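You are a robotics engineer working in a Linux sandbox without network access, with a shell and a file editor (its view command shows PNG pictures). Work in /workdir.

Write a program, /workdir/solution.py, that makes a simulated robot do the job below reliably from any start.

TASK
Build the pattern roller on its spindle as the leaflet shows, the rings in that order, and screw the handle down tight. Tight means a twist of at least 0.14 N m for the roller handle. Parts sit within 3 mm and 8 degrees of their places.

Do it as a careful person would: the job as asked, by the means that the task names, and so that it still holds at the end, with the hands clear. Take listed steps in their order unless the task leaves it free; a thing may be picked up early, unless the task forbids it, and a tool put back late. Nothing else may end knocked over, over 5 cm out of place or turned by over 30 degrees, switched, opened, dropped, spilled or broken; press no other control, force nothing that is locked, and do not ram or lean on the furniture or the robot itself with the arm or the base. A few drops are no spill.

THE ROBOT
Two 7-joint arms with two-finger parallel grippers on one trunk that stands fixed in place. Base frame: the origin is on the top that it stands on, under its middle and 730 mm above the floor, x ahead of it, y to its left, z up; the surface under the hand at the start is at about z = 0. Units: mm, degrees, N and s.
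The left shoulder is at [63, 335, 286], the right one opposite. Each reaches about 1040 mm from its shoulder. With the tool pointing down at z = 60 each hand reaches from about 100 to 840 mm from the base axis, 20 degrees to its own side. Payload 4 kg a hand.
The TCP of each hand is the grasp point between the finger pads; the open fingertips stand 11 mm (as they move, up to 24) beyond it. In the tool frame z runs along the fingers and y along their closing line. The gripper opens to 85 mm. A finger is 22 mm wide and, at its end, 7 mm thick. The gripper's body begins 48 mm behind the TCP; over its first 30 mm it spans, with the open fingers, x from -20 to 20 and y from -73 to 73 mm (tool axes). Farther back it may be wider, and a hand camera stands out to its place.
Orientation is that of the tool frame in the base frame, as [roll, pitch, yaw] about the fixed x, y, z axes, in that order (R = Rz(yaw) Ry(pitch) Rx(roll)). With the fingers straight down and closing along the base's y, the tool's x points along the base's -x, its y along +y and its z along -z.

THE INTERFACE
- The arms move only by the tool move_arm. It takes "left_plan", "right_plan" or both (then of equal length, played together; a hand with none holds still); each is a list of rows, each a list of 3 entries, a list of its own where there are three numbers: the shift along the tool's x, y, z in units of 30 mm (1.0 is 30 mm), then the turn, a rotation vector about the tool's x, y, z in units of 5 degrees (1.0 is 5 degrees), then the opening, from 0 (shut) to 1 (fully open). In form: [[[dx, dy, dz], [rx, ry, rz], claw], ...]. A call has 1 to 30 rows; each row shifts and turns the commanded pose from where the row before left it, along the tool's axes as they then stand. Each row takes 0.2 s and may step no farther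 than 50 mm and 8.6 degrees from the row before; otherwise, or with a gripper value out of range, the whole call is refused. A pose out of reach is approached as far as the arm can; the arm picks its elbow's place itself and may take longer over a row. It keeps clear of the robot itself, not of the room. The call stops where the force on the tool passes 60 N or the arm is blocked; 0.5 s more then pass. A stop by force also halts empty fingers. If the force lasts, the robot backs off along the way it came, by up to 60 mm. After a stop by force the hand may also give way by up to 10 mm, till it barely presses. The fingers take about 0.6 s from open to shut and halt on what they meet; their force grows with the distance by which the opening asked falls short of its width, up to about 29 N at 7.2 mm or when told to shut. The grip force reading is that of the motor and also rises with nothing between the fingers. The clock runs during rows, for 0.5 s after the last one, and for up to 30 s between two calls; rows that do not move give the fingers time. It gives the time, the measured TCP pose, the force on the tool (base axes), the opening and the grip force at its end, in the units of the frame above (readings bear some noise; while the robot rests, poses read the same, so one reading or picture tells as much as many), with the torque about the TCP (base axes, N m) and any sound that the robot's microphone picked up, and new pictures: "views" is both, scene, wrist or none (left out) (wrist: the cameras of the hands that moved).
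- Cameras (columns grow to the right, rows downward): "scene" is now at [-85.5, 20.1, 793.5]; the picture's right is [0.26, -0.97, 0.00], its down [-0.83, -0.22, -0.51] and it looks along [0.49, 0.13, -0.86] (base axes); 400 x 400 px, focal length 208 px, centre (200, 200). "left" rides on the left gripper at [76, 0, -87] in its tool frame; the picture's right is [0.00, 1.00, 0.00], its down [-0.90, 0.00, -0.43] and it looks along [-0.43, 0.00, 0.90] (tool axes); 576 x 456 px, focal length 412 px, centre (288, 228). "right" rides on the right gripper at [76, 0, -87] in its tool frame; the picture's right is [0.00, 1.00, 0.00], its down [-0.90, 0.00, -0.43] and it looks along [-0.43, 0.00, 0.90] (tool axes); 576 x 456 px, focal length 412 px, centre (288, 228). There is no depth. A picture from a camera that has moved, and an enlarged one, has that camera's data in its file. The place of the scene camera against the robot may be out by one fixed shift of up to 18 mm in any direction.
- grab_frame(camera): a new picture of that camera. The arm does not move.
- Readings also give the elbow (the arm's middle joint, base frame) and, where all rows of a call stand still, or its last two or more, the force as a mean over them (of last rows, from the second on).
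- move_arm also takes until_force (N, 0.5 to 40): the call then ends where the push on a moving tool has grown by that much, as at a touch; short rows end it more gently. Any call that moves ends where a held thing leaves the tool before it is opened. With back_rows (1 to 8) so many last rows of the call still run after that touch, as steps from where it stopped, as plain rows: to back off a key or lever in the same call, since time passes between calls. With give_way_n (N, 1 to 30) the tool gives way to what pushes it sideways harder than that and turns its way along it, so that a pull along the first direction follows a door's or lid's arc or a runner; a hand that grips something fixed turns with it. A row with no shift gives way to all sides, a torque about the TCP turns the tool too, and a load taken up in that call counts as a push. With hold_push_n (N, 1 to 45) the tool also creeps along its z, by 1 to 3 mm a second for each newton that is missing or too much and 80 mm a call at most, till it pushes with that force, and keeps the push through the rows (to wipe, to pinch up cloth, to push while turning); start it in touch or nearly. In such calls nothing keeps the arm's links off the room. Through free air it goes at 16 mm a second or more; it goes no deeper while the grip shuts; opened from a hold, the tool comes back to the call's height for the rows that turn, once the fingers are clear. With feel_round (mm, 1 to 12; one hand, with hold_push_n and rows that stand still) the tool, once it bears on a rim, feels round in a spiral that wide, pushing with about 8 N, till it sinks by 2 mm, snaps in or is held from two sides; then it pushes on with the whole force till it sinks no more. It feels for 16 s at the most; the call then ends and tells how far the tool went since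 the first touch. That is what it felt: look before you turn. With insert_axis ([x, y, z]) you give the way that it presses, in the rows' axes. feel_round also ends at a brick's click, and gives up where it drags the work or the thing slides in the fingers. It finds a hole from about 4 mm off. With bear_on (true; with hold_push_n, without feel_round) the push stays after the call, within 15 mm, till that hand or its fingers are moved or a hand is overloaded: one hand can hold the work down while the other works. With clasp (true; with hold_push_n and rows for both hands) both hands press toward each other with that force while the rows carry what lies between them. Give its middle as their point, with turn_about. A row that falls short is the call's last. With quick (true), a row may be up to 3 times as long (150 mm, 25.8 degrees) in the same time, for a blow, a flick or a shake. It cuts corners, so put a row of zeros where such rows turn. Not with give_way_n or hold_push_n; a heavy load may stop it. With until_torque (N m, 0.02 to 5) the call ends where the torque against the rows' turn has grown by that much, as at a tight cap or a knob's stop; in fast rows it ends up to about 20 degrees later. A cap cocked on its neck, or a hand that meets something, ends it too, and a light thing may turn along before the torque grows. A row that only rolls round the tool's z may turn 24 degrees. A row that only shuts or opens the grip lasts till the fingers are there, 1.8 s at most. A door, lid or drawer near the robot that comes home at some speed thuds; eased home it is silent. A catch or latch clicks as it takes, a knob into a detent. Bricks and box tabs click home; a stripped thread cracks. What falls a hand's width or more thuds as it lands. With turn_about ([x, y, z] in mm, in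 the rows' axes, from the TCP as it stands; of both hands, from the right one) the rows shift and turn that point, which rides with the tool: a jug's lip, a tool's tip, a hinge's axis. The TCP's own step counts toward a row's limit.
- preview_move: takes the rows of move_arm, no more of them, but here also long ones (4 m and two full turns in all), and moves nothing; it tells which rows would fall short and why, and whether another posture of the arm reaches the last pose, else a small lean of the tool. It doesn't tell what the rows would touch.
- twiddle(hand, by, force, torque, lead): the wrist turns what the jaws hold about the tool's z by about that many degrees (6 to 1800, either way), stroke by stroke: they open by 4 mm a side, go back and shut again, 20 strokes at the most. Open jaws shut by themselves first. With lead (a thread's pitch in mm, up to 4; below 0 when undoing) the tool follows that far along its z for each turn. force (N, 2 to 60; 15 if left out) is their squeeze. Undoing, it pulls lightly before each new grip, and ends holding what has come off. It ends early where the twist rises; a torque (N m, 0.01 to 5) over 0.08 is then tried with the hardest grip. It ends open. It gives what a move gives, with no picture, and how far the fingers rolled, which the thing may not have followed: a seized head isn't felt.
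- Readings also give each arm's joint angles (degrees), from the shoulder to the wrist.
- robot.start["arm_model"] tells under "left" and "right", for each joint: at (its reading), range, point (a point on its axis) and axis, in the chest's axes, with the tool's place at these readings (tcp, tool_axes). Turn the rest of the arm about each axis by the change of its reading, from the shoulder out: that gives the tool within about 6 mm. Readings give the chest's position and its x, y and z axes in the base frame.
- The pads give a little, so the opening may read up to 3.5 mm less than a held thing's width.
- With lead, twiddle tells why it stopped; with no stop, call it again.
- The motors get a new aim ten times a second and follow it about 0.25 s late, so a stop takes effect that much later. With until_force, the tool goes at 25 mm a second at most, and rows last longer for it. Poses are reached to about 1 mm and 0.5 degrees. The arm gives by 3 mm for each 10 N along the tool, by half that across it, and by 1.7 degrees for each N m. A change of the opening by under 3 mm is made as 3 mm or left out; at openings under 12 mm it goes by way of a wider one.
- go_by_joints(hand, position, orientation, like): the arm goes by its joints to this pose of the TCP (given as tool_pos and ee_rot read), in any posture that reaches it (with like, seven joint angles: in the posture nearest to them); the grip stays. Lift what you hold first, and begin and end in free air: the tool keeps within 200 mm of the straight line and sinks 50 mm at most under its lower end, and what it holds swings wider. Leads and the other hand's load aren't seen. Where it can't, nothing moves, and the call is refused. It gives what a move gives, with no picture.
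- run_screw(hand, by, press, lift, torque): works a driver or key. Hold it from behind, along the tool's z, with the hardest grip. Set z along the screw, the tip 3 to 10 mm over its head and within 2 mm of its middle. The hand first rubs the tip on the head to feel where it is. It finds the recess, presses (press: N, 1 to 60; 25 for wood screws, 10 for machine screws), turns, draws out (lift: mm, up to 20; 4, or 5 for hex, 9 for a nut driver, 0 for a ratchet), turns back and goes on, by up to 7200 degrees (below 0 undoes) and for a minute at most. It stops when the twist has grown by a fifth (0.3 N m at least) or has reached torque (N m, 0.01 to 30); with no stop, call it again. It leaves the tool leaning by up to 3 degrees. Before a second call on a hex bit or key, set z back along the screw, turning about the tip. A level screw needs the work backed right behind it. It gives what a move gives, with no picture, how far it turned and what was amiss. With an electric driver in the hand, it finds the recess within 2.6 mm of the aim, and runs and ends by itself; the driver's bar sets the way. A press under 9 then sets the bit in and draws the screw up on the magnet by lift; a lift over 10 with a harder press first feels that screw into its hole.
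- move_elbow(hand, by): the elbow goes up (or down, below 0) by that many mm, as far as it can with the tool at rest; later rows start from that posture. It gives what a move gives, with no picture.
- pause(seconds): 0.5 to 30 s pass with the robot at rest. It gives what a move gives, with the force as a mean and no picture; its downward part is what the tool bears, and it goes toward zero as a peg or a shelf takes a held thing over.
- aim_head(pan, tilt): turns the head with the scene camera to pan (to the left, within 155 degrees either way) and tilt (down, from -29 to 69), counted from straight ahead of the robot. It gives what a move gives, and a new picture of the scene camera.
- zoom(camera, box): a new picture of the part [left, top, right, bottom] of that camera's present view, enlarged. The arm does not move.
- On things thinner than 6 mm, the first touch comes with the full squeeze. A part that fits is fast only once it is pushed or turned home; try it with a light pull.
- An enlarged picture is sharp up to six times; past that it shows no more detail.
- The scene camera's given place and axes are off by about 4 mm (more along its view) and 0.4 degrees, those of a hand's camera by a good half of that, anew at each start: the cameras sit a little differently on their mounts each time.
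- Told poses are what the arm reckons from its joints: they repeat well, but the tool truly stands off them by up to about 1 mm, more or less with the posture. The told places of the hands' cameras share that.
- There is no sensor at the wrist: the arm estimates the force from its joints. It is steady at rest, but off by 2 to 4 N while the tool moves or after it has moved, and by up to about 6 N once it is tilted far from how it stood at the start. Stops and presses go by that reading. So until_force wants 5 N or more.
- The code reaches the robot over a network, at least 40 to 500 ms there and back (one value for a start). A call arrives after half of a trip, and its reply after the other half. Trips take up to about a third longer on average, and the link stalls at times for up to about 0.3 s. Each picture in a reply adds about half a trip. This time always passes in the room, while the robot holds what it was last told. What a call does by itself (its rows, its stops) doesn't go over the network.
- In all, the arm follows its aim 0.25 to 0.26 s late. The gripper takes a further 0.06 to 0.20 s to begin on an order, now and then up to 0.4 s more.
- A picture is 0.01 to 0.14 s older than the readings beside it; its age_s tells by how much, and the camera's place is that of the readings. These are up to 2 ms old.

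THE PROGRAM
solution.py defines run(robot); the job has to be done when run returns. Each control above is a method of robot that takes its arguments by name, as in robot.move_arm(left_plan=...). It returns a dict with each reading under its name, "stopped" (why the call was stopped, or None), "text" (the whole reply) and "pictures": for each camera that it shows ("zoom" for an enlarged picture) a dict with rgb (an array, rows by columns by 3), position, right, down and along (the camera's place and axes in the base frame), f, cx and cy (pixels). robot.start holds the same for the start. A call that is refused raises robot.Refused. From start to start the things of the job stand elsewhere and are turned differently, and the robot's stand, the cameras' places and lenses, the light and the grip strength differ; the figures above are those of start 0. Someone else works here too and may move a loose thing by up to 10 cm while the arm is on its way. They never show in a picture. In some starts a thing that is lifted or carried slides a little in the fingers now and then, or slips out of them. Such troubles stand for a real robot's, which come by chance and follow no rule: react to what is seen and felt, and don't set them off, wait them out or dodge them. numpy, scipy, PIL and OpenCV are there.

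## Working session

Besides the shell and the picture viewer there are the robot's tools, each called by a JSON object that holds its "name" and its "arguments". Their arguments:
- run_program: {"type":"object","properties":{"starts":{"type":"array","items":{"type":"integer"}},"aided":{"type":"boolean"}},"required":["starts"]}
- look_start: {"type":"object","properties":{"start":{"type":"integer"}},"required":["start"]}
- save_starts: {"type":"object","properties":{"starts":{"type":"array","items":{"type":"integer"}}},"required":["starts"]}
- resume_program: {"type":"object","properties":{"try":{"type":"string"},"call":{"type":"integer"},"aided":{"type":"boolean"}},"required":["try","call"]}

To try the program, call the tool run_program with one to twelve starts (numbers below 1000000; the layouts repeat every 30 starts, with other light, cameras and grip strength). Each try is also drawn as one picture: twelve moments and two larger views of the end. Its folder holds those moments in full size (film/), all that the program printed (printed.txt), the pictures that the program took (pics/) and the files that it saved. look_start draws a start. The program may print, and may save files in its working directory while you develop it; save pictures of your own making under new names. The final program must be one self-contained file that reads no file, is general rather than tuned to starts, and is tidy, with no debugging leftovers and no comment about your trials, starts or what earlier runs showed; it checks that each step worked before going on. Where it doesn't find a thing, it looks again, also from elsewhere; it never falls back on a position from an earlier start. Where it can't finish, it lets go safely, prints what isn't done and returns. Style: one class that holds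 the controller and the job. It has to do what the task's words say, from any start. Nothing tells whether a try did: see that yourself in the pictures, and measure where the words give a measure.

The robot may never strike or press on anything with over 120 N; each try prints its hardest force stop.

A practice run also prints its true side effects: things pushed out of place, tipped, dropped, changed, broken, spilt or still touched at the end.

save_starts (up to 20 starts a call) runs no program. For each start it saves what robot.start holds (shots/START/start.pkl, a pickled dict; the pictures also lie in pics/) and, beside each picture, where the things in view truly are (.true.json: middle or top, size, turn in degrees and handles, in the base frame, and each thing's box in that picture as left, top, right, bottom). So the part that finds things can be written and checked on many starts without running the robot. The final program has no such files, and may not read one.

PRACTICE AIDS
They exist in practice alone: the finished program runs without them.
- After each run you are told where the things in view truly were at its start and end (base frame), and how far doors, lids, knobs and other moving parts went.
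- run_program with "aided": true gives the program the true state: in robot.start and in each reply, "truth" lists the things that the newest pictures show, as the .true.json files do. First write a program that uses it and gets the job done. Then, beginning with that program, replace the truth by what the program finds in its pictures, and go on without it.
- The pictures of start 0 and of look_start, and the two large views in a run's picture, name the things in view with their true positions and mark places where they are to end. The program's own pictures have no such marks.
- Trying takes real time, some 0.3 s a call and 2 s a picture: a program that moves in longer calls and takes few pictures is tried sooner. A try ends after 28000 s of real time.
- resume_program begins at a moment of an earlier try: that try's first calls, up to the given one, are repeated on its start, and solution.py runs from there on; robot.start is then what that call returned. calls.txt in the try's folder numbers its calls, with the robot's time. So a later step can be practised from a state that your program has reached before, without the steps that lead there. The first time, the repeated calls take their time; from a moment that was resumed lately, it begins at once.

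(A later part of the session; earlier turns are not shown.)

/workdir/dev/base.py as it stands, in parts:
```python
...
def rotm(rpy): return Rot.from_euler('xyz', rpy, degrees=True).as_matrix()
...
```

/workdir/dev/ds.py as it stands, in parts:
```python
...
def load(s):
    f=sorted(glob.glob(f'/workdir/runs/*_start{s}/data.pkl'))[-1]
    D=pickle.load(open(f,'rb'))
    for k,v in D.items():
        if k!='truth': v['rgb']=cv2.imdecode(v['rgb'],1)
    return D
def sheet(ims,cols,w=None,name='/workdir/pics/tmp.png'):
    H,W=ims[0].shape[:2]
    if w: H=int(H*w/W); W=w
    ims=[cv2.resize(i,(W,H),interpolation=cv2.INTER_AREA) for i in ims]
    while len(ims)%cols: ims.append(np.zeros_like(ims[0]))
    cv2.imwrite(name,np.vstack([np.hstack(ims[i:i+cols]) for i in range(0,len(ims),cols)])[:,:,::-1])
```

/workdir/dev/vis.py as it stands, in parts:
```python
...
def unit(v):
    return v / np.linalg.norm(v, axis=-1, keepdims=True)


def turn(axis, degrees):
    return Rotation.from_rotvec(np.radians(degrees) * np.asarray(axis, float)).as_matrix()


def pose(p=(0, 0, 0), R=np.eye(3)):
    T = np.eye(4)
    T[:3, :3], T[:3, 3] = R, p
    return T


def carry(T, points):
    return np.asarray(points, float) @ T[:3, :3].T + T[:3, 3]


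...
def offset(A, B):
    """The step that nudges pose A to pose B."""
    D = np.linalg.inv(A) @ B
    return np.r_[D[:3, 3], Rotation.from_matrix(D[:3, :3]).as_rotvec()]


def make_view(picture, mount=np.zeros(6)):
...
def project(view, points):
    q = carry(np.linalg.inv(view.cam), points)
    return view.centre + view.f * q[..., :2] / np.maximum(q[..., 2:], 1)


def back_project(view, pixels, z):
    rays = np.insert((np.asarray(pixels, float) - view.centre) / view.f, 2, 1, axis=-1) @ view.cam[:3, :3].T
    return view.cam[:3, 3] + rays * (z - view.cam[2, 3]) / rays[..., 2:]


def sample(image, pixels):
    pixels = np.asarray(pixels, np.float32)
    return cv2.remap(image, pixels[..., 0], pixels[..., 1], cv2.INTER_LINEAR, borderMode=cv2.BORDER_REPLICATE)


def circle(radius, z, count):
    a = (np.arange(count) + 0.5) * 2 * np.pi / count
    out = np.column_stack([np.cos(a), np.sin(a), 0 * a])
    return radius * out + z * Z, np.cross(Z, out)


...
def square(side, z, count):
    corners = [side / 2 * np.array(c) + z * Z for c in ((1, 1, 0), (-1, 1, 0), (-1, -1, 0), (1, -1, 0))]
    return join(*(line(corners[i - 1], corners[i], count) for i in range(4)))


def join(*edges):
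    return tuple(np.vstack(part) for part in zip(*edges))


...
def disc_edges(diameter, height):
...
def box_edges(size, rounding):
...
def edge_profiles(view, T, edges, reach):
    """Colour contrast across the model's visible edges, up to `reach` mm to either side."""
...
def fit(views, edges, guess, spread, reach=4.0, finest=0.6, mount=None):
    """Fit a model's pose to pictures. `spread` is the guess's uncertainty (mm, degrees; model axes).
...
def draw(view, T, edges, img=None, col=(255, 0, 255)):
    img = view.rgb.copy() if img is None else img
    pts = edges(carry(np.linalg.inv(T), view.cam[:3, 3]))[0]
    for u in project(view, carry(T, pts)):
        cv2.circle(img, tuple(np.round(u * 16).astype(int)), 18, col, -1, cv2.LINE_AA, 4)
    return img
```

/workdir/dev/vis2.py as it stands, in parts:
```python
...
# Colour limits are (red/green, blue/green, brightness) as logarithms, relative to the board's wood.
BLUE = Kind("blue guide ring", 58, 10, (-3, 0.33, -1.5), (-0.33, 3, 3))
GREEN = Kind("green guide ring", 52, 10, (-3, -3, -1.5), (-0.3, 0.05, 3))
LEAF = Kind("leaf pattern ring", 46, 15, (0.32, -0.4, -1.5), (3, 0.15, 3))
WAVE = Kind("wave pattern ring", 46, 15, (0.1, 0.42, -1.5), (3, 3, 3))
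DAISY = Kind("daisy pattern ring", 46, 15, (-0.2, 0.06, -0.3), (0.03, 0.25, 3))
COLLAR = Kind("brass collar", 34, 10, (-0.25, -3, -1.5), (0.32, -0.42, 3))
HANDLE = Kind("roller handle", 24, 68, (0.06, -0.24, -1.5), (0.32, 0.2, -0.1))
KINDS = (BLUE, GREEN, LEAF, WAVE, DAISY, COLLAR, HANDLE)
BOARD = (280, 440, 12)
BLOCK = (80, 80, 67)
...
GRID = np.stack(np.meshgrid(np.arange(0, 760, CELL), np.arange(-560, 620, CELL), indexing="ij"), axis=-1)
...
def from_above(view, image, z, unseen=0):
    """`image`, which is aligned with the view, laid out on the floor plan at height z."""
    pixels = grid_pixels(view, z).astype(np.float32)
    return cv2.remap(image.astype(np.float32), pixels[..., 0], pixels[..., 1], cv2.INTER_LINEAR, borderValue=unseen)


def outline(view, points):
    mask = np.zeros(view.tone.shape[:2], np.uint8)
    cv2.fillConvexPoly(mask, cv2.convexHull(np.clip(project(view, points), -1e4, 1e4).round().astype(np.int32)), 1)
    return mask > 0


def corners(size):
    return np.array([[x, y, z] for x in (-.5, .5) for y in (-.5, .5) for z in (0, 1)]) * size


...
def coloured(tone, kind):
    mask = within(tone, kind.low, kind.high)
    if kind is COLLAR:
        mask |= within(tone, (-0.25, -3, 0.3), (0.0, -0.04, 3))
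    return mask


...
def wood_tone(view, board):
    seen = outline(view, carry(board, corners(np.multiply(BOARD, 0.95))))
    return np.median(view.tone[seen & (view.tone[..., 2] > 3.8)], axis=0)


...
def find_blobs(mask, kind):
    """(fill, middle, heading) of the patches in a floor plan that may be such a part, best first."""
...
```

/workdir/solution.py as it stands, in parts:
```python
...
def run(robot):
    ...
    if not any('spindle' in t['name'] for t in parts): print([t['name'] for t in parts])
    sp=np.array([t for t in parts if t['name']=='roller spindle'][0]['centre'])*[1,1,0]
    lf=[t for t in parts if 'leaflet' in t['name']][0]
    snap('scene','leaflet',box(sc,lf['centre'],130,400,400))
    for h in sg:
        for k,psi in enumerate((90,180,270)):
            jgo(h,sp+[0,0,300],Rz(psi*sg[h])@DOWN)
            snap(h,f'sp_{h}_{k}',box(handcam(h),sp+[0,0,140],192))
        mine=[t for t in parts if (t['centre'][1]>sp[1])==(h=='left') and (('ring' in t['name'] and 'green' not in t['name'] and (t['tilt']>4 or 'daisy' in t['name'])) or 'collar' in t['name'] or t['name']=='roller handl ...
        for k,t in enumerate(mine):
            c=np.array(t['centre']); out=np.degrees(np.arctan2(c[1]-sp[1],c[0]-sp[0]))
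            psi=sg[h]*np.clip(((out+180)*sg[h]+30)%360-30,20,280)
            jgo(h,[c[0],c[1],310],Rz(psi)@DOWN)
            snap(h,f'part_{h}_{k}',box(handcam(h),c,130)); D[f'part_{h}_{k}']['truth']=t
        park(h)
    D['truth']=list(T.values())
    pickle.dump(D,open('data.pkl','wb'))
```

```bash
cd /workdir/dev && cat > vis3.py <<'E'
from vis2 import *


def part_edges(kind):
    return box_edges((kind.width, kind.width, kind.height), 2.0) if kind is HANDLE else disc_edges(kind.width, kind.height)


def part_hull(kind):
    if kind is HANDLE:
        return corners((kind.width, kind.width, kind.height)) - kind.height / 2 * Z
    return np.vstack([circle(kind.width / 2, z * kind.height / 2, 24)[0] for z in (-1, 1)])


def overlap(view, kind, T):
    """How well the part's colour covers its outline and ends there."""
    mask, inside = coloured(view.tone - view.wood, kind), outline(view, carry(T, part_hull(kind)))
    around = outline(view, carry(T, part_hull(kind) + 4 * unit(part_hull(kind)))) & ~inside
    return mask[inside].mean() - mask[around].mean() if inside.any() and around.any() else 0.0


def locate(view, kind, spot, heading):
    """Pose and score of a loose part seen at `spot` of the floor plan."""
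    pixel = project(view, (*spot, 22))
    if kind is HANDLE:
        lying = [turn(Z, heading + a) @ turn(Y, 90 + b) @ turn(Z, c) for a in (-8, 0, 8) for b, c in
                 ((0, 0), (18, 0), (-18, 0), (0, 25), (0, -25))]
        turns = lying + [turn(Z, a) for a in range(0, 90, 15)]
    else:
        turns = [np.eye(3)] + [turn(Z, a) @ turn(Y, b) for b in (25, 55, 90) for a in range(0, 360, 45)]
    found = []
    for R in turns:
        rise = -(part_hull(kind) @ R[2]).min()
        T, score, _ = fit([view], part_edges(kind), pose(back_project(view, pixel, 8 + rise), R), [8] * 3 + [10] * 3)
        found.append((score, T))
    found.sort(key=lambda entry: -entry[0])
    return max(((score + overlap(view, kind, T)) / 2, i, T) for i, (score, T) in enumerate(found[:6]))[::2],found[0][0]


def settle(view, kind, T, board):
    """T slid along the line of sight till the part rests on the table, the board or the block."""
    for _ in range(3):
        rim = carry(np.linalg.inv(board) @ T, part_hull(kind))
        floor = sum(np.all(abs(rim[:, :2]) < np.divide(size[:2], 2) - 3, axis=1) * rise
                    for size, rise in ((BOARD, BOARD[2]), (BLOCK, BLOCK[2] - BOARD[2])))
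        gap = (rim[:, 2] - floor).min()
        if abs(gap) > 8:
            break
        T = pose(back_project(view, project(view, T[:3, 3]), T[2, 3] - gap), T[:3, :3])
    return T


def square_up(view, kind, T):
    """T turned about its axis so that x and y run along the sides of the ring's square hole."""
    eye = carry(np.linalg.inv(T), view.cam[:3, 3])
    angles, marks = np.arange(-45, 45, 1.0), []
    hole = square(16, np.sign(eye[2]) * (kind.height / 2 - 0.5), 14)
    for angle in angles:
        contrast = edge_profiles(view, T @ pose(R=turn(Z, angle)), lambda _: hole, 1.2)[3]
        marks.append((contrast / (contrast + 0.2)).reshape(4, 14, -1).mean(axis=1).max(axis=1).mean() if len(contrast) == 56 else 0)
    marks = ndimage.gaussian_filter1d(np.array(marks), 1.5, mode="wrap")
    return T @ pose(R=turn(Z, angles[marks.argmax()])), marks.max() - np.median(marks)
E
cat > t6.py <<'E'
from vis3 import *; from ds import *
import time
np.set_printoptions(precision=1,suppress=True,linewidth=200)
ims=[]
for s in [30,32,37,40,41,42,44,50,53]:
    D=load(s); sp=np.array([t for t in D['truth'] if t['name']=='roller spindle'][0]['centre'])*[1,1,0]; b=pose(sp)
    for h in('left','right'):
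        wood=wood_tone(make_view(D['survey_'+h]),b)
        for k in D:
            if not k.startswith('part_'+h): continue
            t=D[k]['truth']; kind=[x for x in KINDS if x.name==t['name']][0]
            v=make_view(D[k]); v.wood=wood
            m=from_above(v,coloured(v.tone-wood,kind)&~outline(v,carry(b,corners((84,84,69)))),22)*(np.linalg.norm(GRID-t['centre'][:2],axis=2)<45)
            B=find_blobs(m,kind)
            if not B: print(s,k,kind.name,'no blob'); continue
            t0=time.time(); (sc,T0),e=locate(v,kind,*B[0][1:]); T=settle(v,kind,T0,b); dt=time.time()-t0
            tilt=np.degrees(np.arccos(abs(T[2,2]))); ex=''
            if kind not in(HANDLE,COLLAR):
                T,q=square_up(v,kind,T); ex='yaw %.0f q%.2f'%((np.degrees(np.arctan2(T[1,0],T[0,0]))-t['yaw']+45)%90-45,q)
            print(s,kind.name[:8],'sc %.2f e %.2f'%(sc,e),T[:3,3]-t['centre'],'dz0 %.1f'%(T0[2,3]-T[2,3]),'tilt %.0f/%d'%(tilt,t['tilt']),ex)
            if t['tilt']>5 or sc<.6: ims.append(draw(v,T0,part_edges(kind))[60:400,118:458])
print(dt); sheet(ims,7,210)
E
time python3 t6.py
```

```text
30 leaf pat sc 0.81 e 0.75 [ 0.4  0.7 -0.4] dz0 1.5 tilt 25/26 yaw 6 q0.40
30 daisy pa sc 0.77 e 0.68 [ 0.1  0.5 -0.2] dz0 1.8 tilt 1/0 yaw -0 q0.45
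30 daisy pa sc 0.78 e 0.71 [ 0.5  0.8 -0.1] dz0 2.4 tilt 1/0 yaw -0 q0.47
30 brass co sc 0.84 e 0.78 [0.5 0.5 0.3] dz0 4.9 tilt 1/0 
30 roller h sc 0.84 e 0.75 [0.8 1.2 0.4] dz0 -4.5 tilt 89/90 
32 daisy pa sc 0.77 e 0.71 [ 0.4  0.9 -0.2] dz0 -0.7 tilt 1/0 yaw -0 q0.52
32 blue gui sc 0.85 e 0.79 [0.2 1.5 3. ] dz0 -2.7 tilt 7/22 yaw 1 q0.35
32 brass co sc 0.85 e 0.80 [1.1 0.4 0.3] dz0 -0.6 tilt 1/0 
32 daisy pa sc 0.76 e 0.65 [ 2.7  4.4 -0.3] dz0 -1.5 tilt 0/0 yaw -0 q0.42
32 roller h sc 0.80 e 0.70 [1. 5. 1.] dz0 -7.6 tilt 89/90 
37 brass co sc 0.84 e 0.75 [-1.2  0.4  0.3] dz0 3.9 tilt 1/0 
37 blue gui sc 0.85 e 0.77 [-0.5  0.2 -0. ] dz0 0.7 tilt 23/24 yaw -5 q0.38
37 daisy pa sc 0.80 e 0.74 [-0.2  0.2 -0.3] dz0 1.4 tilt 1/0 yaw -0 q0.46
37 daisy pa sc 0.80 e 0.74 [-0.1  0.5 -0.2] dz0 1.5 tilt 1/0 yaw 1 q0.47
37 roller h sc 0.59 e 0.70 [-0.8  0.2 -0.2] dz0 0.0 tilt 75/90 
40 leaf pat sc 0.79 e 0.70 [0.3 0.1 1.2] dz0 0.8 tilt 27/24 yaw -3 q0.35
40 daisy pa sc 0.76 e 0.68 [-0.2  0.8 -0.3] dz0 3.4 tilt 1/0 yaw -1 q0.49
40 blue gui sc 0.86 e 0.81 [ 0.2  1.9 -0.4] dz0 2.1 tilt 20/22 yaw -2 q0.31
40 daisy pa sc 0.78 e 0.69 [-2.1  1.   0.2] dz0 1.4 tilt 27/27 yaw 0 q0.40
40 brass co sc 0.85 e 0.77 [-0.4  2.1  0.4] dz0 1.1 tilt 1/0 
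40 roller h sc 0.68 e 0.72 [ 2.1 -0.2  0.3] dz0 -2.9 tilt 89/90 
41 leaf pat sc 0.81 e 0.73 [-1.8  0.3  0. ] dz0 5.2 tilt 24/25 yaw 1 q0.38
41 daisy pa sc 0.78 e 0.72 [-1.8 -0.3 -0.2] dz0 4.7 tilt 1/0 yaw 0 q0.46
41 brass co sc 0.65 e 0.81 [-1.4  1.2  0.3] dz0 6.4 tilt 1/0 
41 daisy pa sc 0.26 e 0.21 [ 6.7  1.5 15.3] dz0 -4.8 tilt 57/0 yaw 43 q0.11
41 roller h sc 0.82 e 0.69 [ 0.5 -0.5 -7.4] dz0 0.0 tilt 88/90 
42 daisy pa sc 0.77 e 0.71 [ 2.5  1.1 -0.1] dz0 3.9 tilt 1/0 yaw -0 q0.48
42 brass co sc 0.84 e 0.79 [-2.   2.3  6.3] dz0 -2.6 tilt 23/0 
42 roller h sc 0.69 e 0.67 [-0.8 -4.  -4.8] dz0 0.0 tilt 77/90 
42 blue gui sc 0.85 e 0.77 [-1.3  4.  -0. ] dz0 -4.5 tilt 21/21 yaw -0 q0.36
42 daisy pa sc 0.77 e 0.72 [-1.   4.5 -0.1] dz0 -2.8 tilt 26/27 yaw -6 q0.41
44 daisy pa sc 0.75 e 0.67 [ 1.3 -0.5 -0.2] dz0 0.3 tilt 1/0 yaw -0 q0.48
44 brass co sc 0.84 e 0.78 [-0.4 -1.2  0. ] dz0 1.2 tilt 31/30 
44 daisy pa sc 0.71 e 0.71 [-2.2 -1.6 -0.5] dz0 -0.1 tilt 0/0 yaw 0 q0.41
44 roller h sc 0.81 e 0.73 [-1.9 -1.7  0.3] dz0 -3.4 tilt 90/90 
50 daisy pa sc 0.79 e 0.74 [ 1.8 -0.1 -0.3] dz0 6.1 tilt 1/0 yaw -0 q0.44
50 roller h sc 0.85 e 0.75 [-2.4  0.2 -0. ] dz0 2.1 tilt 90/90 
50 daisy pa sc 0.62 e 0.68 [-0.7  0.7 -0.2] dz0 1.4 tilt 23/24 yaw 1 q0.40
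50 brass co sc 0.85 e 0.78 [-0.2 -1.8 -0.3] dz0 -0.6 tilt 34/35 
53 leaf pat sc 0.82 e 0.75 [-0.8 -0.7  1. ] dz0 -1.9 tilt 34/31 yaw 10 q0.34
53 daisy pa sc 0.76 e 0.68 [-1.8  0.6 -0.1] dz0 -0.4 tilt 1/0 yaw -0 q0.47
53 roller h sc 0.83 e 0.75 [1.  0.8 0.2] dz0 -4.4 tilt 71/109 
53 blue gui sc 0.88 e 0.84 [-2.5 -1.4  2.3] dz0 -3.9 tilt 3/19 yaw -1 q0.33
53 daisy pa sc 0.79 e 0.72 [-2.9 -1.6 -0.3] dz0 -2.0 tilt 1/0 yaw 0 q0.46
53 brass co sc 0.82 e 0.74 [-2.9 -0.5  0.3] dz0 -1.1 tilt 1/0 
0.31177639961242676
real	0m16.939s
user	0m16.930s
sys	0m0.200s
```

View /workdir/pics/tmp.png

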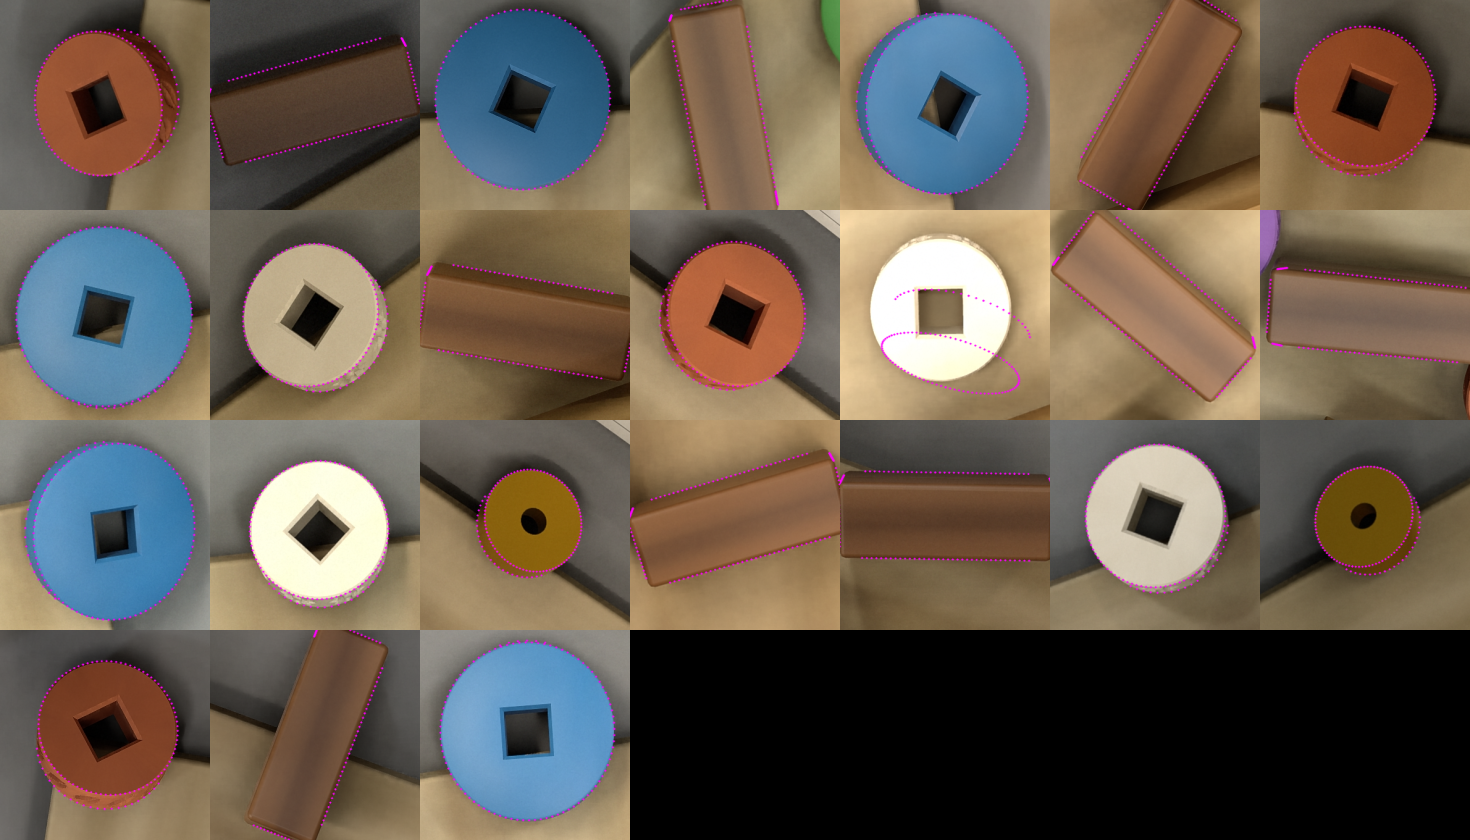

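```bash
cd /workdir/dev
python3 - <<'E'
import pickle,numpy as np
np.set_printoptions(precision=1,suppress=True,linewidth=200)
for s in (0,7,20):
    S=pickle.load(open(f'../shots/{s}/start.pkl','rb'))
    print(S['chest position'],S['chest axes'],S['left_tool_pos'],S['right_tool_pos'],S['right_joint angles'],S['head pan, tilt'],S['pictures']['left']['f'])
m=S['arm_model']['left']; print(m)
print({tuple(pickle.load(open(f'../shots/{s}/start.pkl','rb'))['chest position']) for s in range(30)})
E
cat > t7.py <<'E'
from vis3 import *; from ds import *
from base import rotm
np.set_printoptions(precision=1,suppress=True,linewidth=200)
ims=[]
for i,kind in enumerate([BLUE,LEAF,DAISY,WAVE,LEAF,DAISY,WAVE,BLUE,COLLAR]):
    p=pickle.load(open(f'../runs/007_start4/r{i}_hover.pkl','rb')); r=p['reading']
    h=min(('left','right'),key=lambda h:np.linalg.norm(p['position']-np.array(r[h+'_tool_pos'])))
    tool=pose(r[h+'_tool_pos'],rotm(r[h+'_ee_rot'])); v=make_view(p)
    t=max([t for t in p['truth'] if t['name']==kind.name],key=lambda t:t['centre'][2])
    g=pose(np.array(t['centre'])+[2,2,2],tool[:3,:3]@turn(Y,8))
    T,sc,_=fit([v],part_edges(kind),g,[5,2,5,1,15,1],reach=5)
    q=0
    if kind is not COLLAR: T,q=square_up(v,kind,T)
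    o=offset(tool,T); tr=carry(np.linalg.inv(tool),t['centre'])
    print(h,kind.name[:6],'%.2f q%.2f'%(sc,q),o[:3],tr,np.degrees(o[3:]),t['yaw'],t['tilt'],np.linalg.inv(tool)@v.cam[:,3])
    ims.append(draw(v,T,lambda e:join(part_edges(kind)(e),square(16,-kind.height/2+.5,6)))[190:410,178:398])
sheet(ims,5,280)
E
python3 t7.py
```

```text
[-0.0, -0.0, 285.8] [[1.0, 0.0, 0.0], [0.0, 1.0, 0.0], [0.0, 0.0, 1.0]] [326.0, 187.8, 405.9] [349.1, -140.2, 414.0] [11.1, 5.5, -24.8, 81.7, 2.3, 93.3, 144.4] [15.1, 59.4] 412.5
[-0.0, -0.0, 285.9] [[1.0, 0.0004, 0.0], [-0.0004, 1.0, 0.0], [0.0, 0.0, 1.0]] [365.2, 90.3, 402.6] [396.2, -234.0, 391.7] [-43.7, 21.2, -84.9, 84.4, 21.0, 93.3, 140.5] [-1.2, 68.8] 412.5
[-0.1, 0.0, 285.8] [[1.0, 0.0, 0.0], [0.0, 1.0, 0.0], [0.0, 0.0, 1.0]] [456.4, -54.3, 371.0] [408.0, -447.6, 408.4] [29.9, 9.9, 60.3, 81.5, -8.6, 93.5, -150.5] [-10.5, 64.4] 412.5
{'at': [49.33, 35.09, 13.08, 46.02, -7.58, 99.52, 140.2], 'range': [[-175.0, 175.0], [-126.0, 126.0], [-175.0, 175.0], [2.0, 145.0], [-175.0, 175.0], [-117.0, 117.0], [-175.0, 175.0]], 'point': [[60.0, 330.0, -128.3], [64.1, 333.5, 0.0], [147.7, 245.9, 172.2], [222.6, 149.2, 343.5], [376.5, 12.6, 377.1], [456.7, -54.4, 394.6], [456.5, -54.5, 227.1]], 'axis': [[0.0, 0.0, -1.0], [0.7585, 0.6517, 0.0], [0.3746, -0.4361, 0.8182], [0.6181, 0.7752, 0.1301], [0.7574, -0.6317, 0.1652], [0.6405, 0.768, 0.0], [-0.0002, 0.0001, -1.0]], 'slides': [False, False, False, False, False, False, False], 'tcp': [456.5, -54.5, 85.1], 'tool_axes': [[-1.0, 0.0005, 0.0002], [0.0005, 1.0, 0.0001], [-0.0002, 0.0001, -1.0]]}
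{(-0.0, -0.0, 285.9), (-0.0, 0.1, 286.0), (0.1, 0.1, 285.7), (0.1, -0.2, 285.8), (0.1, -0.0, 285.9), (0.0, -0.1, 285.7), (-0.0, 0.1, 285.9), (0.0, -0.1, 285.8), (-0.1, 0.2, 285.7), (0.1, 0.2, 285.7), (0.1, -0.2, 285.9), (0.1, -0.1, 285.8), (-0.1, 0.1, 285.9), (-0.0, -0.0, 285.7), (-0.0, -0.0, 285.8), (0.1, -0.0, 285.8), (-0.1, 0.2, 285.9), (-0.0, 0.1, 285.7), (-0.1, -0.0, 285.7), (-0.2, -0.1, 285.9), (-0.1, 0.0, 285.8), (0.0, -0.1, 285.6), (0.0, 0.1, 285.8), (0.1, 0.2, 285.9)}
right blue g 0.68 q0.30 [ 1.2  2.2 16.5] [ 0.4  0.3 16.1] [-0.  -0.7  1. ] 90.0 0 [ 76.4   0.5 -86.5   1. ]
left leaf p 0.65 q0.34 [-0.4 -1.3 15. ] [ 0.2 -0.8 15.6] [-1.1 -0.1 -0.9] -89.0 0 [ 75.4   0.1 -87.5   1. ]
right daisy  0.60 q0.31 [ 1.   0.8 16.2] [ 0.6  0.  16.6] [-0.1 -0.9  0. ] 90.0 0 [ 75.4  -0.3 -86.8   1. ]
left wave p 0.66 q0.34 [-0.3 -0.8 14.1] [ 0.1 -0.1 14.7] [ 0.  -1.3  0. ] -180.0 0 [ 75.5   0.3 -87.8   1. ]
right leaf p 0.33 q0.06 [ 1.  -1.7 11. ] [-0.5 -0.1 16.1] [-0.4 15.4 -3. ] 0.0 0 [ 76.1  -0.4 -86.4   1. ]
left daisy  0.54 q0.32 [-1.9 -1.  18. ] [-1.6 -0.7 18.8] [ 0.4 -2.   1. ] -91.0 1 [ 75.3   0.3 -88.1   1. ]
left wave p 0.64 q0.28 [ 2.  -0.7 14.6] [ 1.   0.3 15.7] [0.8 1.8 0.9] -90.0 0 [ 76.2   0.5 -87.7   1. ]
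left blue g 0.72 q0.32 [ 0.1 -1.  17.6] [ 0.7 -0.4 18.6] [-0.2 -1.1  4. ] -4.0 0 [ 75.3   0.1 -87.8   1. ]
left brass  0.83 q0.00 [ 1.8 -1.1 18.7] [ 1.6 -0.4 20.1] [-0.1  0.5  0. ] -90.0 0 [ 75.7   0.1 -87.5   1. ]
```

View /workdir/pics/tmp.png

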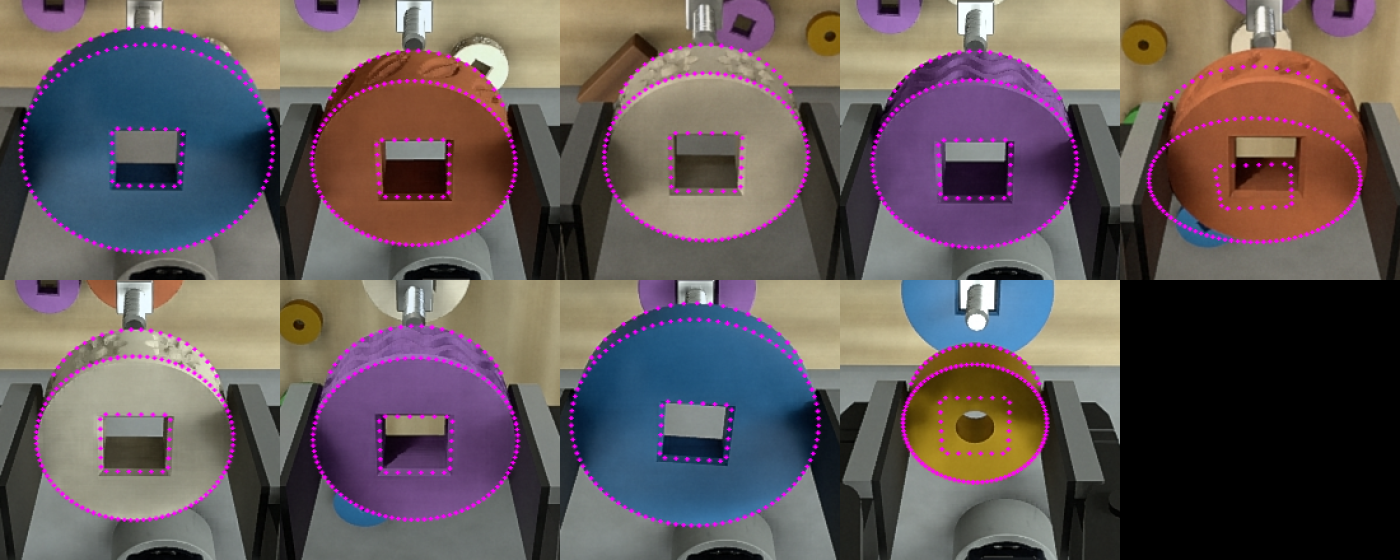

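```bash
cd /workdir/dev
python3 - <<'E'
from vis3 import *; from ds import *
ims=[]
for s in (50,53,37):
    v=make_view(load(s)['scene']); im=cv2.resize(v.rgb,None,fx=3,fy=3,interpolation=cv2.INTER_CUBIC)
    for c,r,zs in (((60,330),60,(0,158,286)),((60,-330),60,(0,158,286)),((0,0),50,(0,300,600))):
        for z in zs:
            for u in project(v,circle(r,z,40)[0]+[*c,0]): cv2.circle(im,tuple(((u+.5)*3).astype(int)),2,(255,0,255),-1)
    ims.append(im[300:1000,:])
sheet(ims[:2],1,1200)
E
```

```text
(no output)
```

View /workdir/pics/tmp.png

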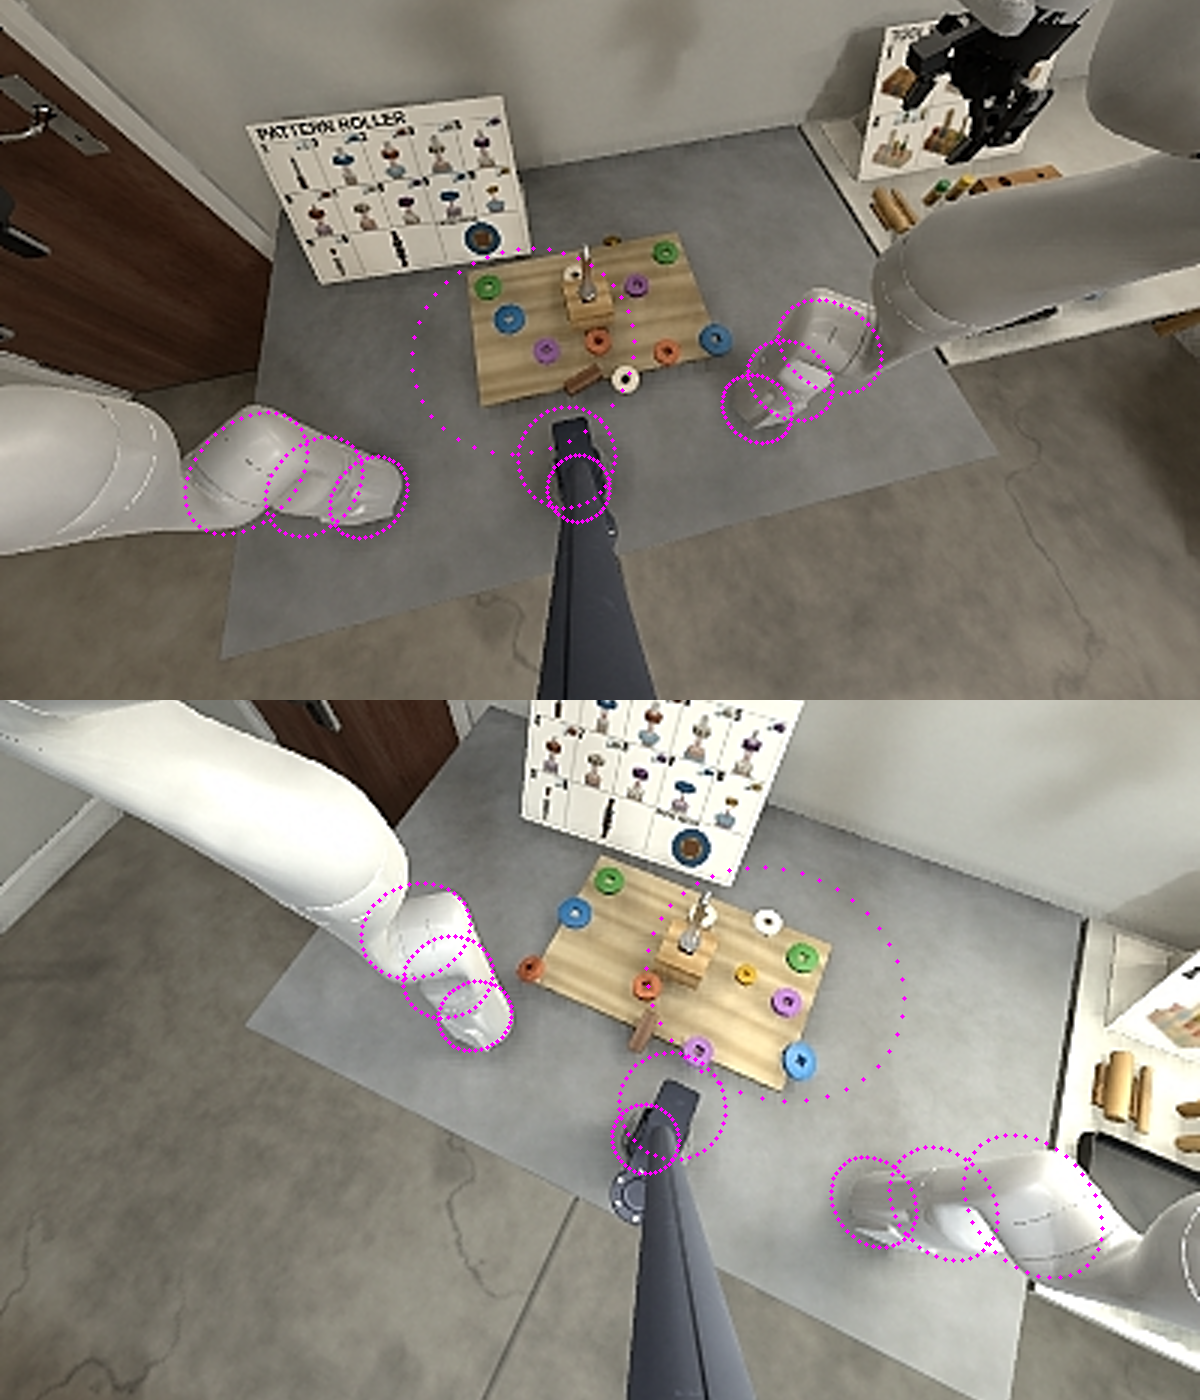

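```bash
mkdir -p /workdir/src && cd /workdir/src && cat > a_head.py <<'E'
"""Builds the pattern roller on its spindle and screws the handle down.

The hand cameras find the board and the parts by colour, and edge models fitted to enlarged pictures
give their poses. Each part is gripped where the hand has room, measured again between the fingers
and threaded onto the spindle under a force guard. The handle goes from one hand to the other, hole
downward, and is turned till the wrist feels it tight.

Units are mm, degrees and N. A pose is a 4 x 4 matrix; a part's own z is its axis.
"""
from collections import namedtuple
from functools import lru_cache, partial
from itertools import product
from types import SimpleNamespace

import cv2
import numpy as np
from scipy import ndimage
from scipy.spatial.transform import Rotation

# Colour limits are logarithms of red/green, blue/green and brightness, relative to the board's wood.
Kind = namedtuple("Kind", "name width height colours")
BLUE = Kind("blue guide ring", 58, 10, (((-3, 0.33, -1.5), (-0.33, 3, 3)),))
GREEN = Kind("green guide ring", 52, 10, (((-3, -3, -1.5), (-0.3, 0.05, 3)),))
LEAF = Kind("leaf pattern ring", 46, 15, (((0.32, -0.4, -1.5), (3, 0.15, 3)),))
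WAVE = Kind("wave pattern ring", 46, 15, (((0.1, 0.42, -1.5), (3, 3, 3)),))
DAISY = Kind("daisy pattern ring", 46, 15, (((-0.2, 0.06, -0.3), (0.03, 0.25, 3)), ((-0.25, 0.06, 0.3), (0.03, 0.4, 3))))
COLLAR = Kind("brass collar", 34, 10, (((-0.25, -3, -1.5), (0.32, -0.42, 3)), ((-0.25, -3, 0.25), (0.0, -0.04, 3))))
HANDLE = Kind("roller handle", 24, 68, (((0.06, -0.24, -1.5), (0.32, 0.2, -0.1)),))
KINDS = (BLUE, GREEN, LEAF, WAVE, DAISY, COLLAR, HANDLE)
LEAFLET_ORDER = (BLUE, LEAF, DAISY, WAVE, LEAF, DAISY, WAVE, BLUE, COLLAR)

BOARD, BLOCK, LEAFLET = (280, 440, 12), (80, 80, 67), (135, 420, 265)
FLANGE_TOP, BAR_TOP, TIP = 91, 198, 225
THREAD_START, PITCH = 217, 1.25
TIGHT = 0.36        # N m: well over the 0.14 asked for, well under what would turn the board

SIDE = {"left": 1, "right": -1}
OTHER = {"left": "right", "right": "left"}
DOWN = np.diag([-1.0, 1.0, -1.0])
CRUISE = 310        # the TCP's height on the way, clear of the spindle and the leaflet
HANDOVER = (400, 0, 360)
# Places to look from, as x, y, z and yaw of the left hand; the right hand's are mirrored.
LOOKOUTS = ((250, 230, 520, 0), (420, 170, 480, 180), (300, 250, 480, 90), (400, 200, 480, 20), (230, 130, 480, 180))

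CELL = 2.0          # the floor plan's cell; parts are drawn into it as seen at PLAN_HEIGHT
PLAN_HEIGHT = 22
GRID = np.stack(np.meshgrid(np.arange(0, 720, CELL), np.arange(-520, 620, CELL), indexing="ij"), axis=-1)
X, Y, Z = np.eye(3)


# ---------------------------------------------------------------- poses

def unit(v):
    return v / np.linalg.norm(v, axis=-1, keepdims=True)


def turn(axis, degrees):
    return Rotation.from_rotvec(np.radians(degrees) * np.asarray(axis, float)).as_matrix()


def pose(p=(0, 0, 0), R=np.eye(3)):
    T = np.eye(4)
    T[:3, :3], T[:3, 3] = R, p
    return T


def carry(T, points):
    return np.asarray(points, float) @ T[:3, :3].T + T[:3, 3]


def nudge(T, step):
    """T moved by step[:3] and turned by the rotation vector step[3:] (radians), in its own axes."""
    return T @ pose(step[:3], Rotation.from_rotvec(step[3:]).as_matrix())


def offset(A, B):
    """The step that nudges pose A to pose B."""
    D = np.linalg.inv(A) @ B
    return np.r_[D[:3, 3], Rotation.from_matrix(D[:3, :3]).as_rotvec()]


def at_height(T, z):
    return pose((T[0, 3], T[1, 3], z), T[:3, :3])


def lean(direction):
    """Degrees between a direction's line and the vertical."""
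    return np.degrees(np.arccos(min(abs(direction[2]), 1)))


# ---------------------------------------------------------------- the robot's build

def posture(hand, T):
    """Joint angles that reach T with the elbow up."""
    side, upper, lower = -SIDE[hand], 420.8, 314.4
    wrist = carry(T, (0, 0, -309.5)) - (60, -330 * side, 285.8)
    swing, reach = np.degrees(np.arctan2(wrist[1], wrist[0])), np.clip(np.linalg.norm(wrist), 110, 735)
    elbow = 180 - np.degrees(np.arccos((upper ** 2 + lower ** 2 - reach ** 2) / (2 * upper * lower)))
    shoulder = np.degrees(np.arctan2(np.hypot(*wrist[:2]), wrist[2])
                          - np.arccos((upper ** 2 + reach ** 2 - lower ** 2) / (2 * upper * reach)))
    forearm = turn(Z, swing) @ turn(Y, shoulder + elbow)
    twist, bend, roll = Rotation.from_matrix(forearm.T @ T[:3, :3]).as_euler("ZYZ", degrees=True)
    return np.array([side * swing, shoulder, 0, elbow, -side * twist, bend, -side * roll % 360 - 180])


def reachable(hand, T):
    joints = posture(hand, T)
    return joints[3] > 15 and np.all(abs(joints) < (170, 120, 170, 143, 150, 113, 165))


def with_wrist(hand, T, angle):
    """T rolled about the tool's z so that the last joint stands at this angle."""
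    return T @ pose(R=turn(Z, SIDE[hand] * (angle - posture(hand, T)[6])))


def upright(hand, p, yaw, limit=160):
    """The tool pointing down at p, as near to this yaw as the wrist allows."""
    T = pose(p, turn(Z, yaw) @ DOWN)
    return with_wrist(hand, T, np.clip(posture(hand, T)[6], -limit, limit))


def fingertip(gap):
    """How far the fingertips stand beyond the TCP at this opening."""
    return np.sqrt(57.15 ** 2 - (gap / 2 - 6) ** 2) - 33


@lru_cache
def hand_surface(gap):
    """Points on the outside of the hand, in the tool's axes."""
    def block(*spans):
        return np.array(list(product(*(np.linspace(a, b, int((b - a) / step) + 2) for a, b, step in spans))))

    tip, half = fingertip(gap), gap / 2
    finger = np.array([(11, half + 7, tip), (11, half + 13, tip - 7), (11, half + 16, tip - 25),
                       (19, half + 27, tip - 38), (20, half + 32, tip - 50), (20, 69, -80), (30, 45, -100)])
    outside = np.column_stack([np.interp(np.arange(0, 6.1, 1 / 3), range(7), column) for column in finger.T])
    inside = np.array([(w, min(half, y), z) for w, y, z in outside])
    points = [np.vstack([outside, inside, (outside + inside) / 2]) * (x, y, 1) for x in (-1, 0, 1) for y in (-1, 1)]
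    points += [circle(38 + 7 * (z < -240), z, 20)[0] for z in range(-95, -330, -20)]
    points += [block((-20, 20, 5), (-25, 25, 5), (-49, -48, 9)), block((-20, 20, 40), (-25, 25, 5), (-90, -55, 8)),
               block((-55, -31, 12), (-25, 25, 9), (-121, -83, 13)), block((40, 96, 12), (-15, 15, 9), (-115, -83, 16)),
               block((40, 78, 20), (-48, 48, 12), (-166, -141, 25))]
    return np.vstack(points)


def box_distance(points, size):
    """Distance of points from a box that stands on the origin."""
    beyond = abs(points - size[2] / 2 * Z) - np.divide(size, 2)
    return np.linalg.norm(np.maximum(beyond, 0), axis=1) + np.minimum(beyond.max(axis=1), 0)


def post_distance(points, posts):
    """Distance of points from the nearest of some upright cylinders (x, y, radius, top)."""
    posts = np.array(posts, float)
    aside = np.linalg.norm(points[:, None, :2] - posts[:, :2], axis=2) - posts[:, 2]
    return np.maximum(aside, points[:, 2:] - posts[:, 3]).min(axis=1)


# ---------------------------------------------------------------- pictures

def make_view(picture):
    axes = np.column_stack([picture[k] for k in ("right", "down", "along")])
    told = pose(picture["position"], Rotation.from_matrix(axes).as_matrix())
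    log = np.log(cv2.GaussianBlur(picture["rgb"].astype(np.float32), (0, 0), 0.9) + 8)
    tone = np.dstack([log[..., 0] - log[..., 1], log[..., 2] - log[..., 1], log.mean(axis=2)])
    return SimpleNamespace(told=told, cam=told, f=picture["f"], tone=tone, size=np.array(tone.shape[1::-1]),
                           centre=np.array([picture["cx"], picture["cy"]]) - 0.5)


def project(view, points):
    q = carry(np.linalg.inv(view.cam), points)
    return view.centre + view.f * q[..., :2] / np.maximum(q[..., 2:], 1)


def along_sight(view, point, z):
    """The point at height z that the camera sees in line with the given one."""
    eye = view.cam[:3, 3]
    return eye + (point - eye) * (z - eye[2]) / (point[2] - eye[2])


def sample(image, pixels, unseen=None):
    pixels = np.asarray(pixels, np.float32)
    border = {"borderMode": cv2.BORDER_REPLICATE} if unseen is None else {"borderValue": unseen}
    return cv2.remap(image.astype(np.float32, copy=False), pixels[..., 0], pixels[..., 1], cv2.INTER_LINEAR, **border)


def outline(view, points):
    """Mask of the pixels that the convex hull of the points covers."""
    mask = np.zeros(view.tone.shape[:2], np.uint8)
    cv2.fillConvexPoly(mask, cv2.convexHull(np.clip(project(view, points), -1e4, 1e4).round().astype(np.int32)), 1)
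    return mask > 0


def coloured(view, kind):
    tone = view.tone - view.wood
    return np.any([np.all((tone > low) & (tone < high), axis=-1) for low, high in kind.colours], axis=0)


# ---------------------------------------------------------------- edge models
# A model takes the camera's place in its own axes and gives points and directions of the edges in sight.

def circle(radius, z, count):
    a = (np.arange(count) + 0.5) * 2 * np.pi / count
    out = np.column_stack([np.cos(a), np.sin(a), 0 * a])
    return radius * out + z * Z, np.cross(Z, out)


def line(a, b, count):
    a, b = np.array(a, float), np.array(b, float)
    return a + np.linspace(0.08, 0.92, count)[:, None] * (b - a), np.tile(unit(b - a), (count, 1))


def rectangle(depth, width, z, count):
    ends = [(x * depth / 2, y * width / 2, z) for x, y in ((1, 1), (-1, 1), (-1, -1), (1, -1))]
    return join(*(line(ends[i - 1], ends[i], count) for i in range(4)))


def join(*edges):
    return tuple(np.vstack(part) for part in zip(*edges))


def keep(edge, wanted):
    return edge[0][wanted], edge[1][wanted]


def unhidden(edge, eye, radius, top):
    """The part of a level edge that a post on the z axis does not hide."""
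    start = edge[0][:, :2]
    run = (eye[:2] - start) * (top - edge[0][:, 2:]) / (eye[2] - edge[0][:, 2:])
    nearest = np.clip(-np.sum(start * run, axis=1) / np.sum(run * run, axis=1), 0, 1)
    return keep(edge, np.linalg.norm(start + nearest[:, None] * run, axis=1) > radius)


def corners(size):
    return np.array(list(product((-0.5, 0.5), (-0.5, 0.5), (0, 1)))) * size


@lru_cache
def part_hull(kind):
    if kind is HANDLE:
        return corners((kind.width, kind.width, kind.height)) - kind.height / 2 * Z
    return np.vstack([circle(kind.width / 2, z * kind.height / 2, 24)[0] for z in (-1, 1)])


def ring_edges(kind, eye):
    face = np.copysign(kind.height / 2 - 0.3, eye[2])
    foot = circle(kind.width / 2 - 0.1, -face, 60)
    facing = np.sum(unit(foot[0] * (1, 1, 0)) * unit(eye - foot[0]), axis=1) > 0.05
    hole = [circle(4.4, face, 20)] if kind is COLLAR else []
    return join(circle(kind.width / 2 - 0.1, face, 90), keep(foot, facing), *hole)


def handle_edges(eye, rounding=2.0):
    half = part_hull(HANDLE).max(axis=0) - rounding
    found = []
    for axis, signs in product(range(3), product((-1, 1), repeat=2)):
        along, corner = np.eye(3)[axis], np.insert(signs, axis, 0)
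        sight = eye - corner * half
        for side in (-1, 1):
            out = unit(side * unit(np.cross(along, sight)) + rounding * sight / (sight @ sight))
            if np.all(np.delete(out * corner, axis) > 0):
                middle = corner * half + rounding * out
                found.append(line(middle - half * along, middle + half * along, int(half[axis]) + 4))
    return join(*found)


def part_edges(kind):
    return handle_edges if kind is HANDLE else partial(ring_edges, kind)


def spindle_edges(level, eye):
    """The spindle as it shows above a stack of this height."""
    front = unit(eye * (1, 1, 0))
    flank, chamfer = 3.9 * np.cross(Z, front), circle(3.9, TIP - 1.1, 24)
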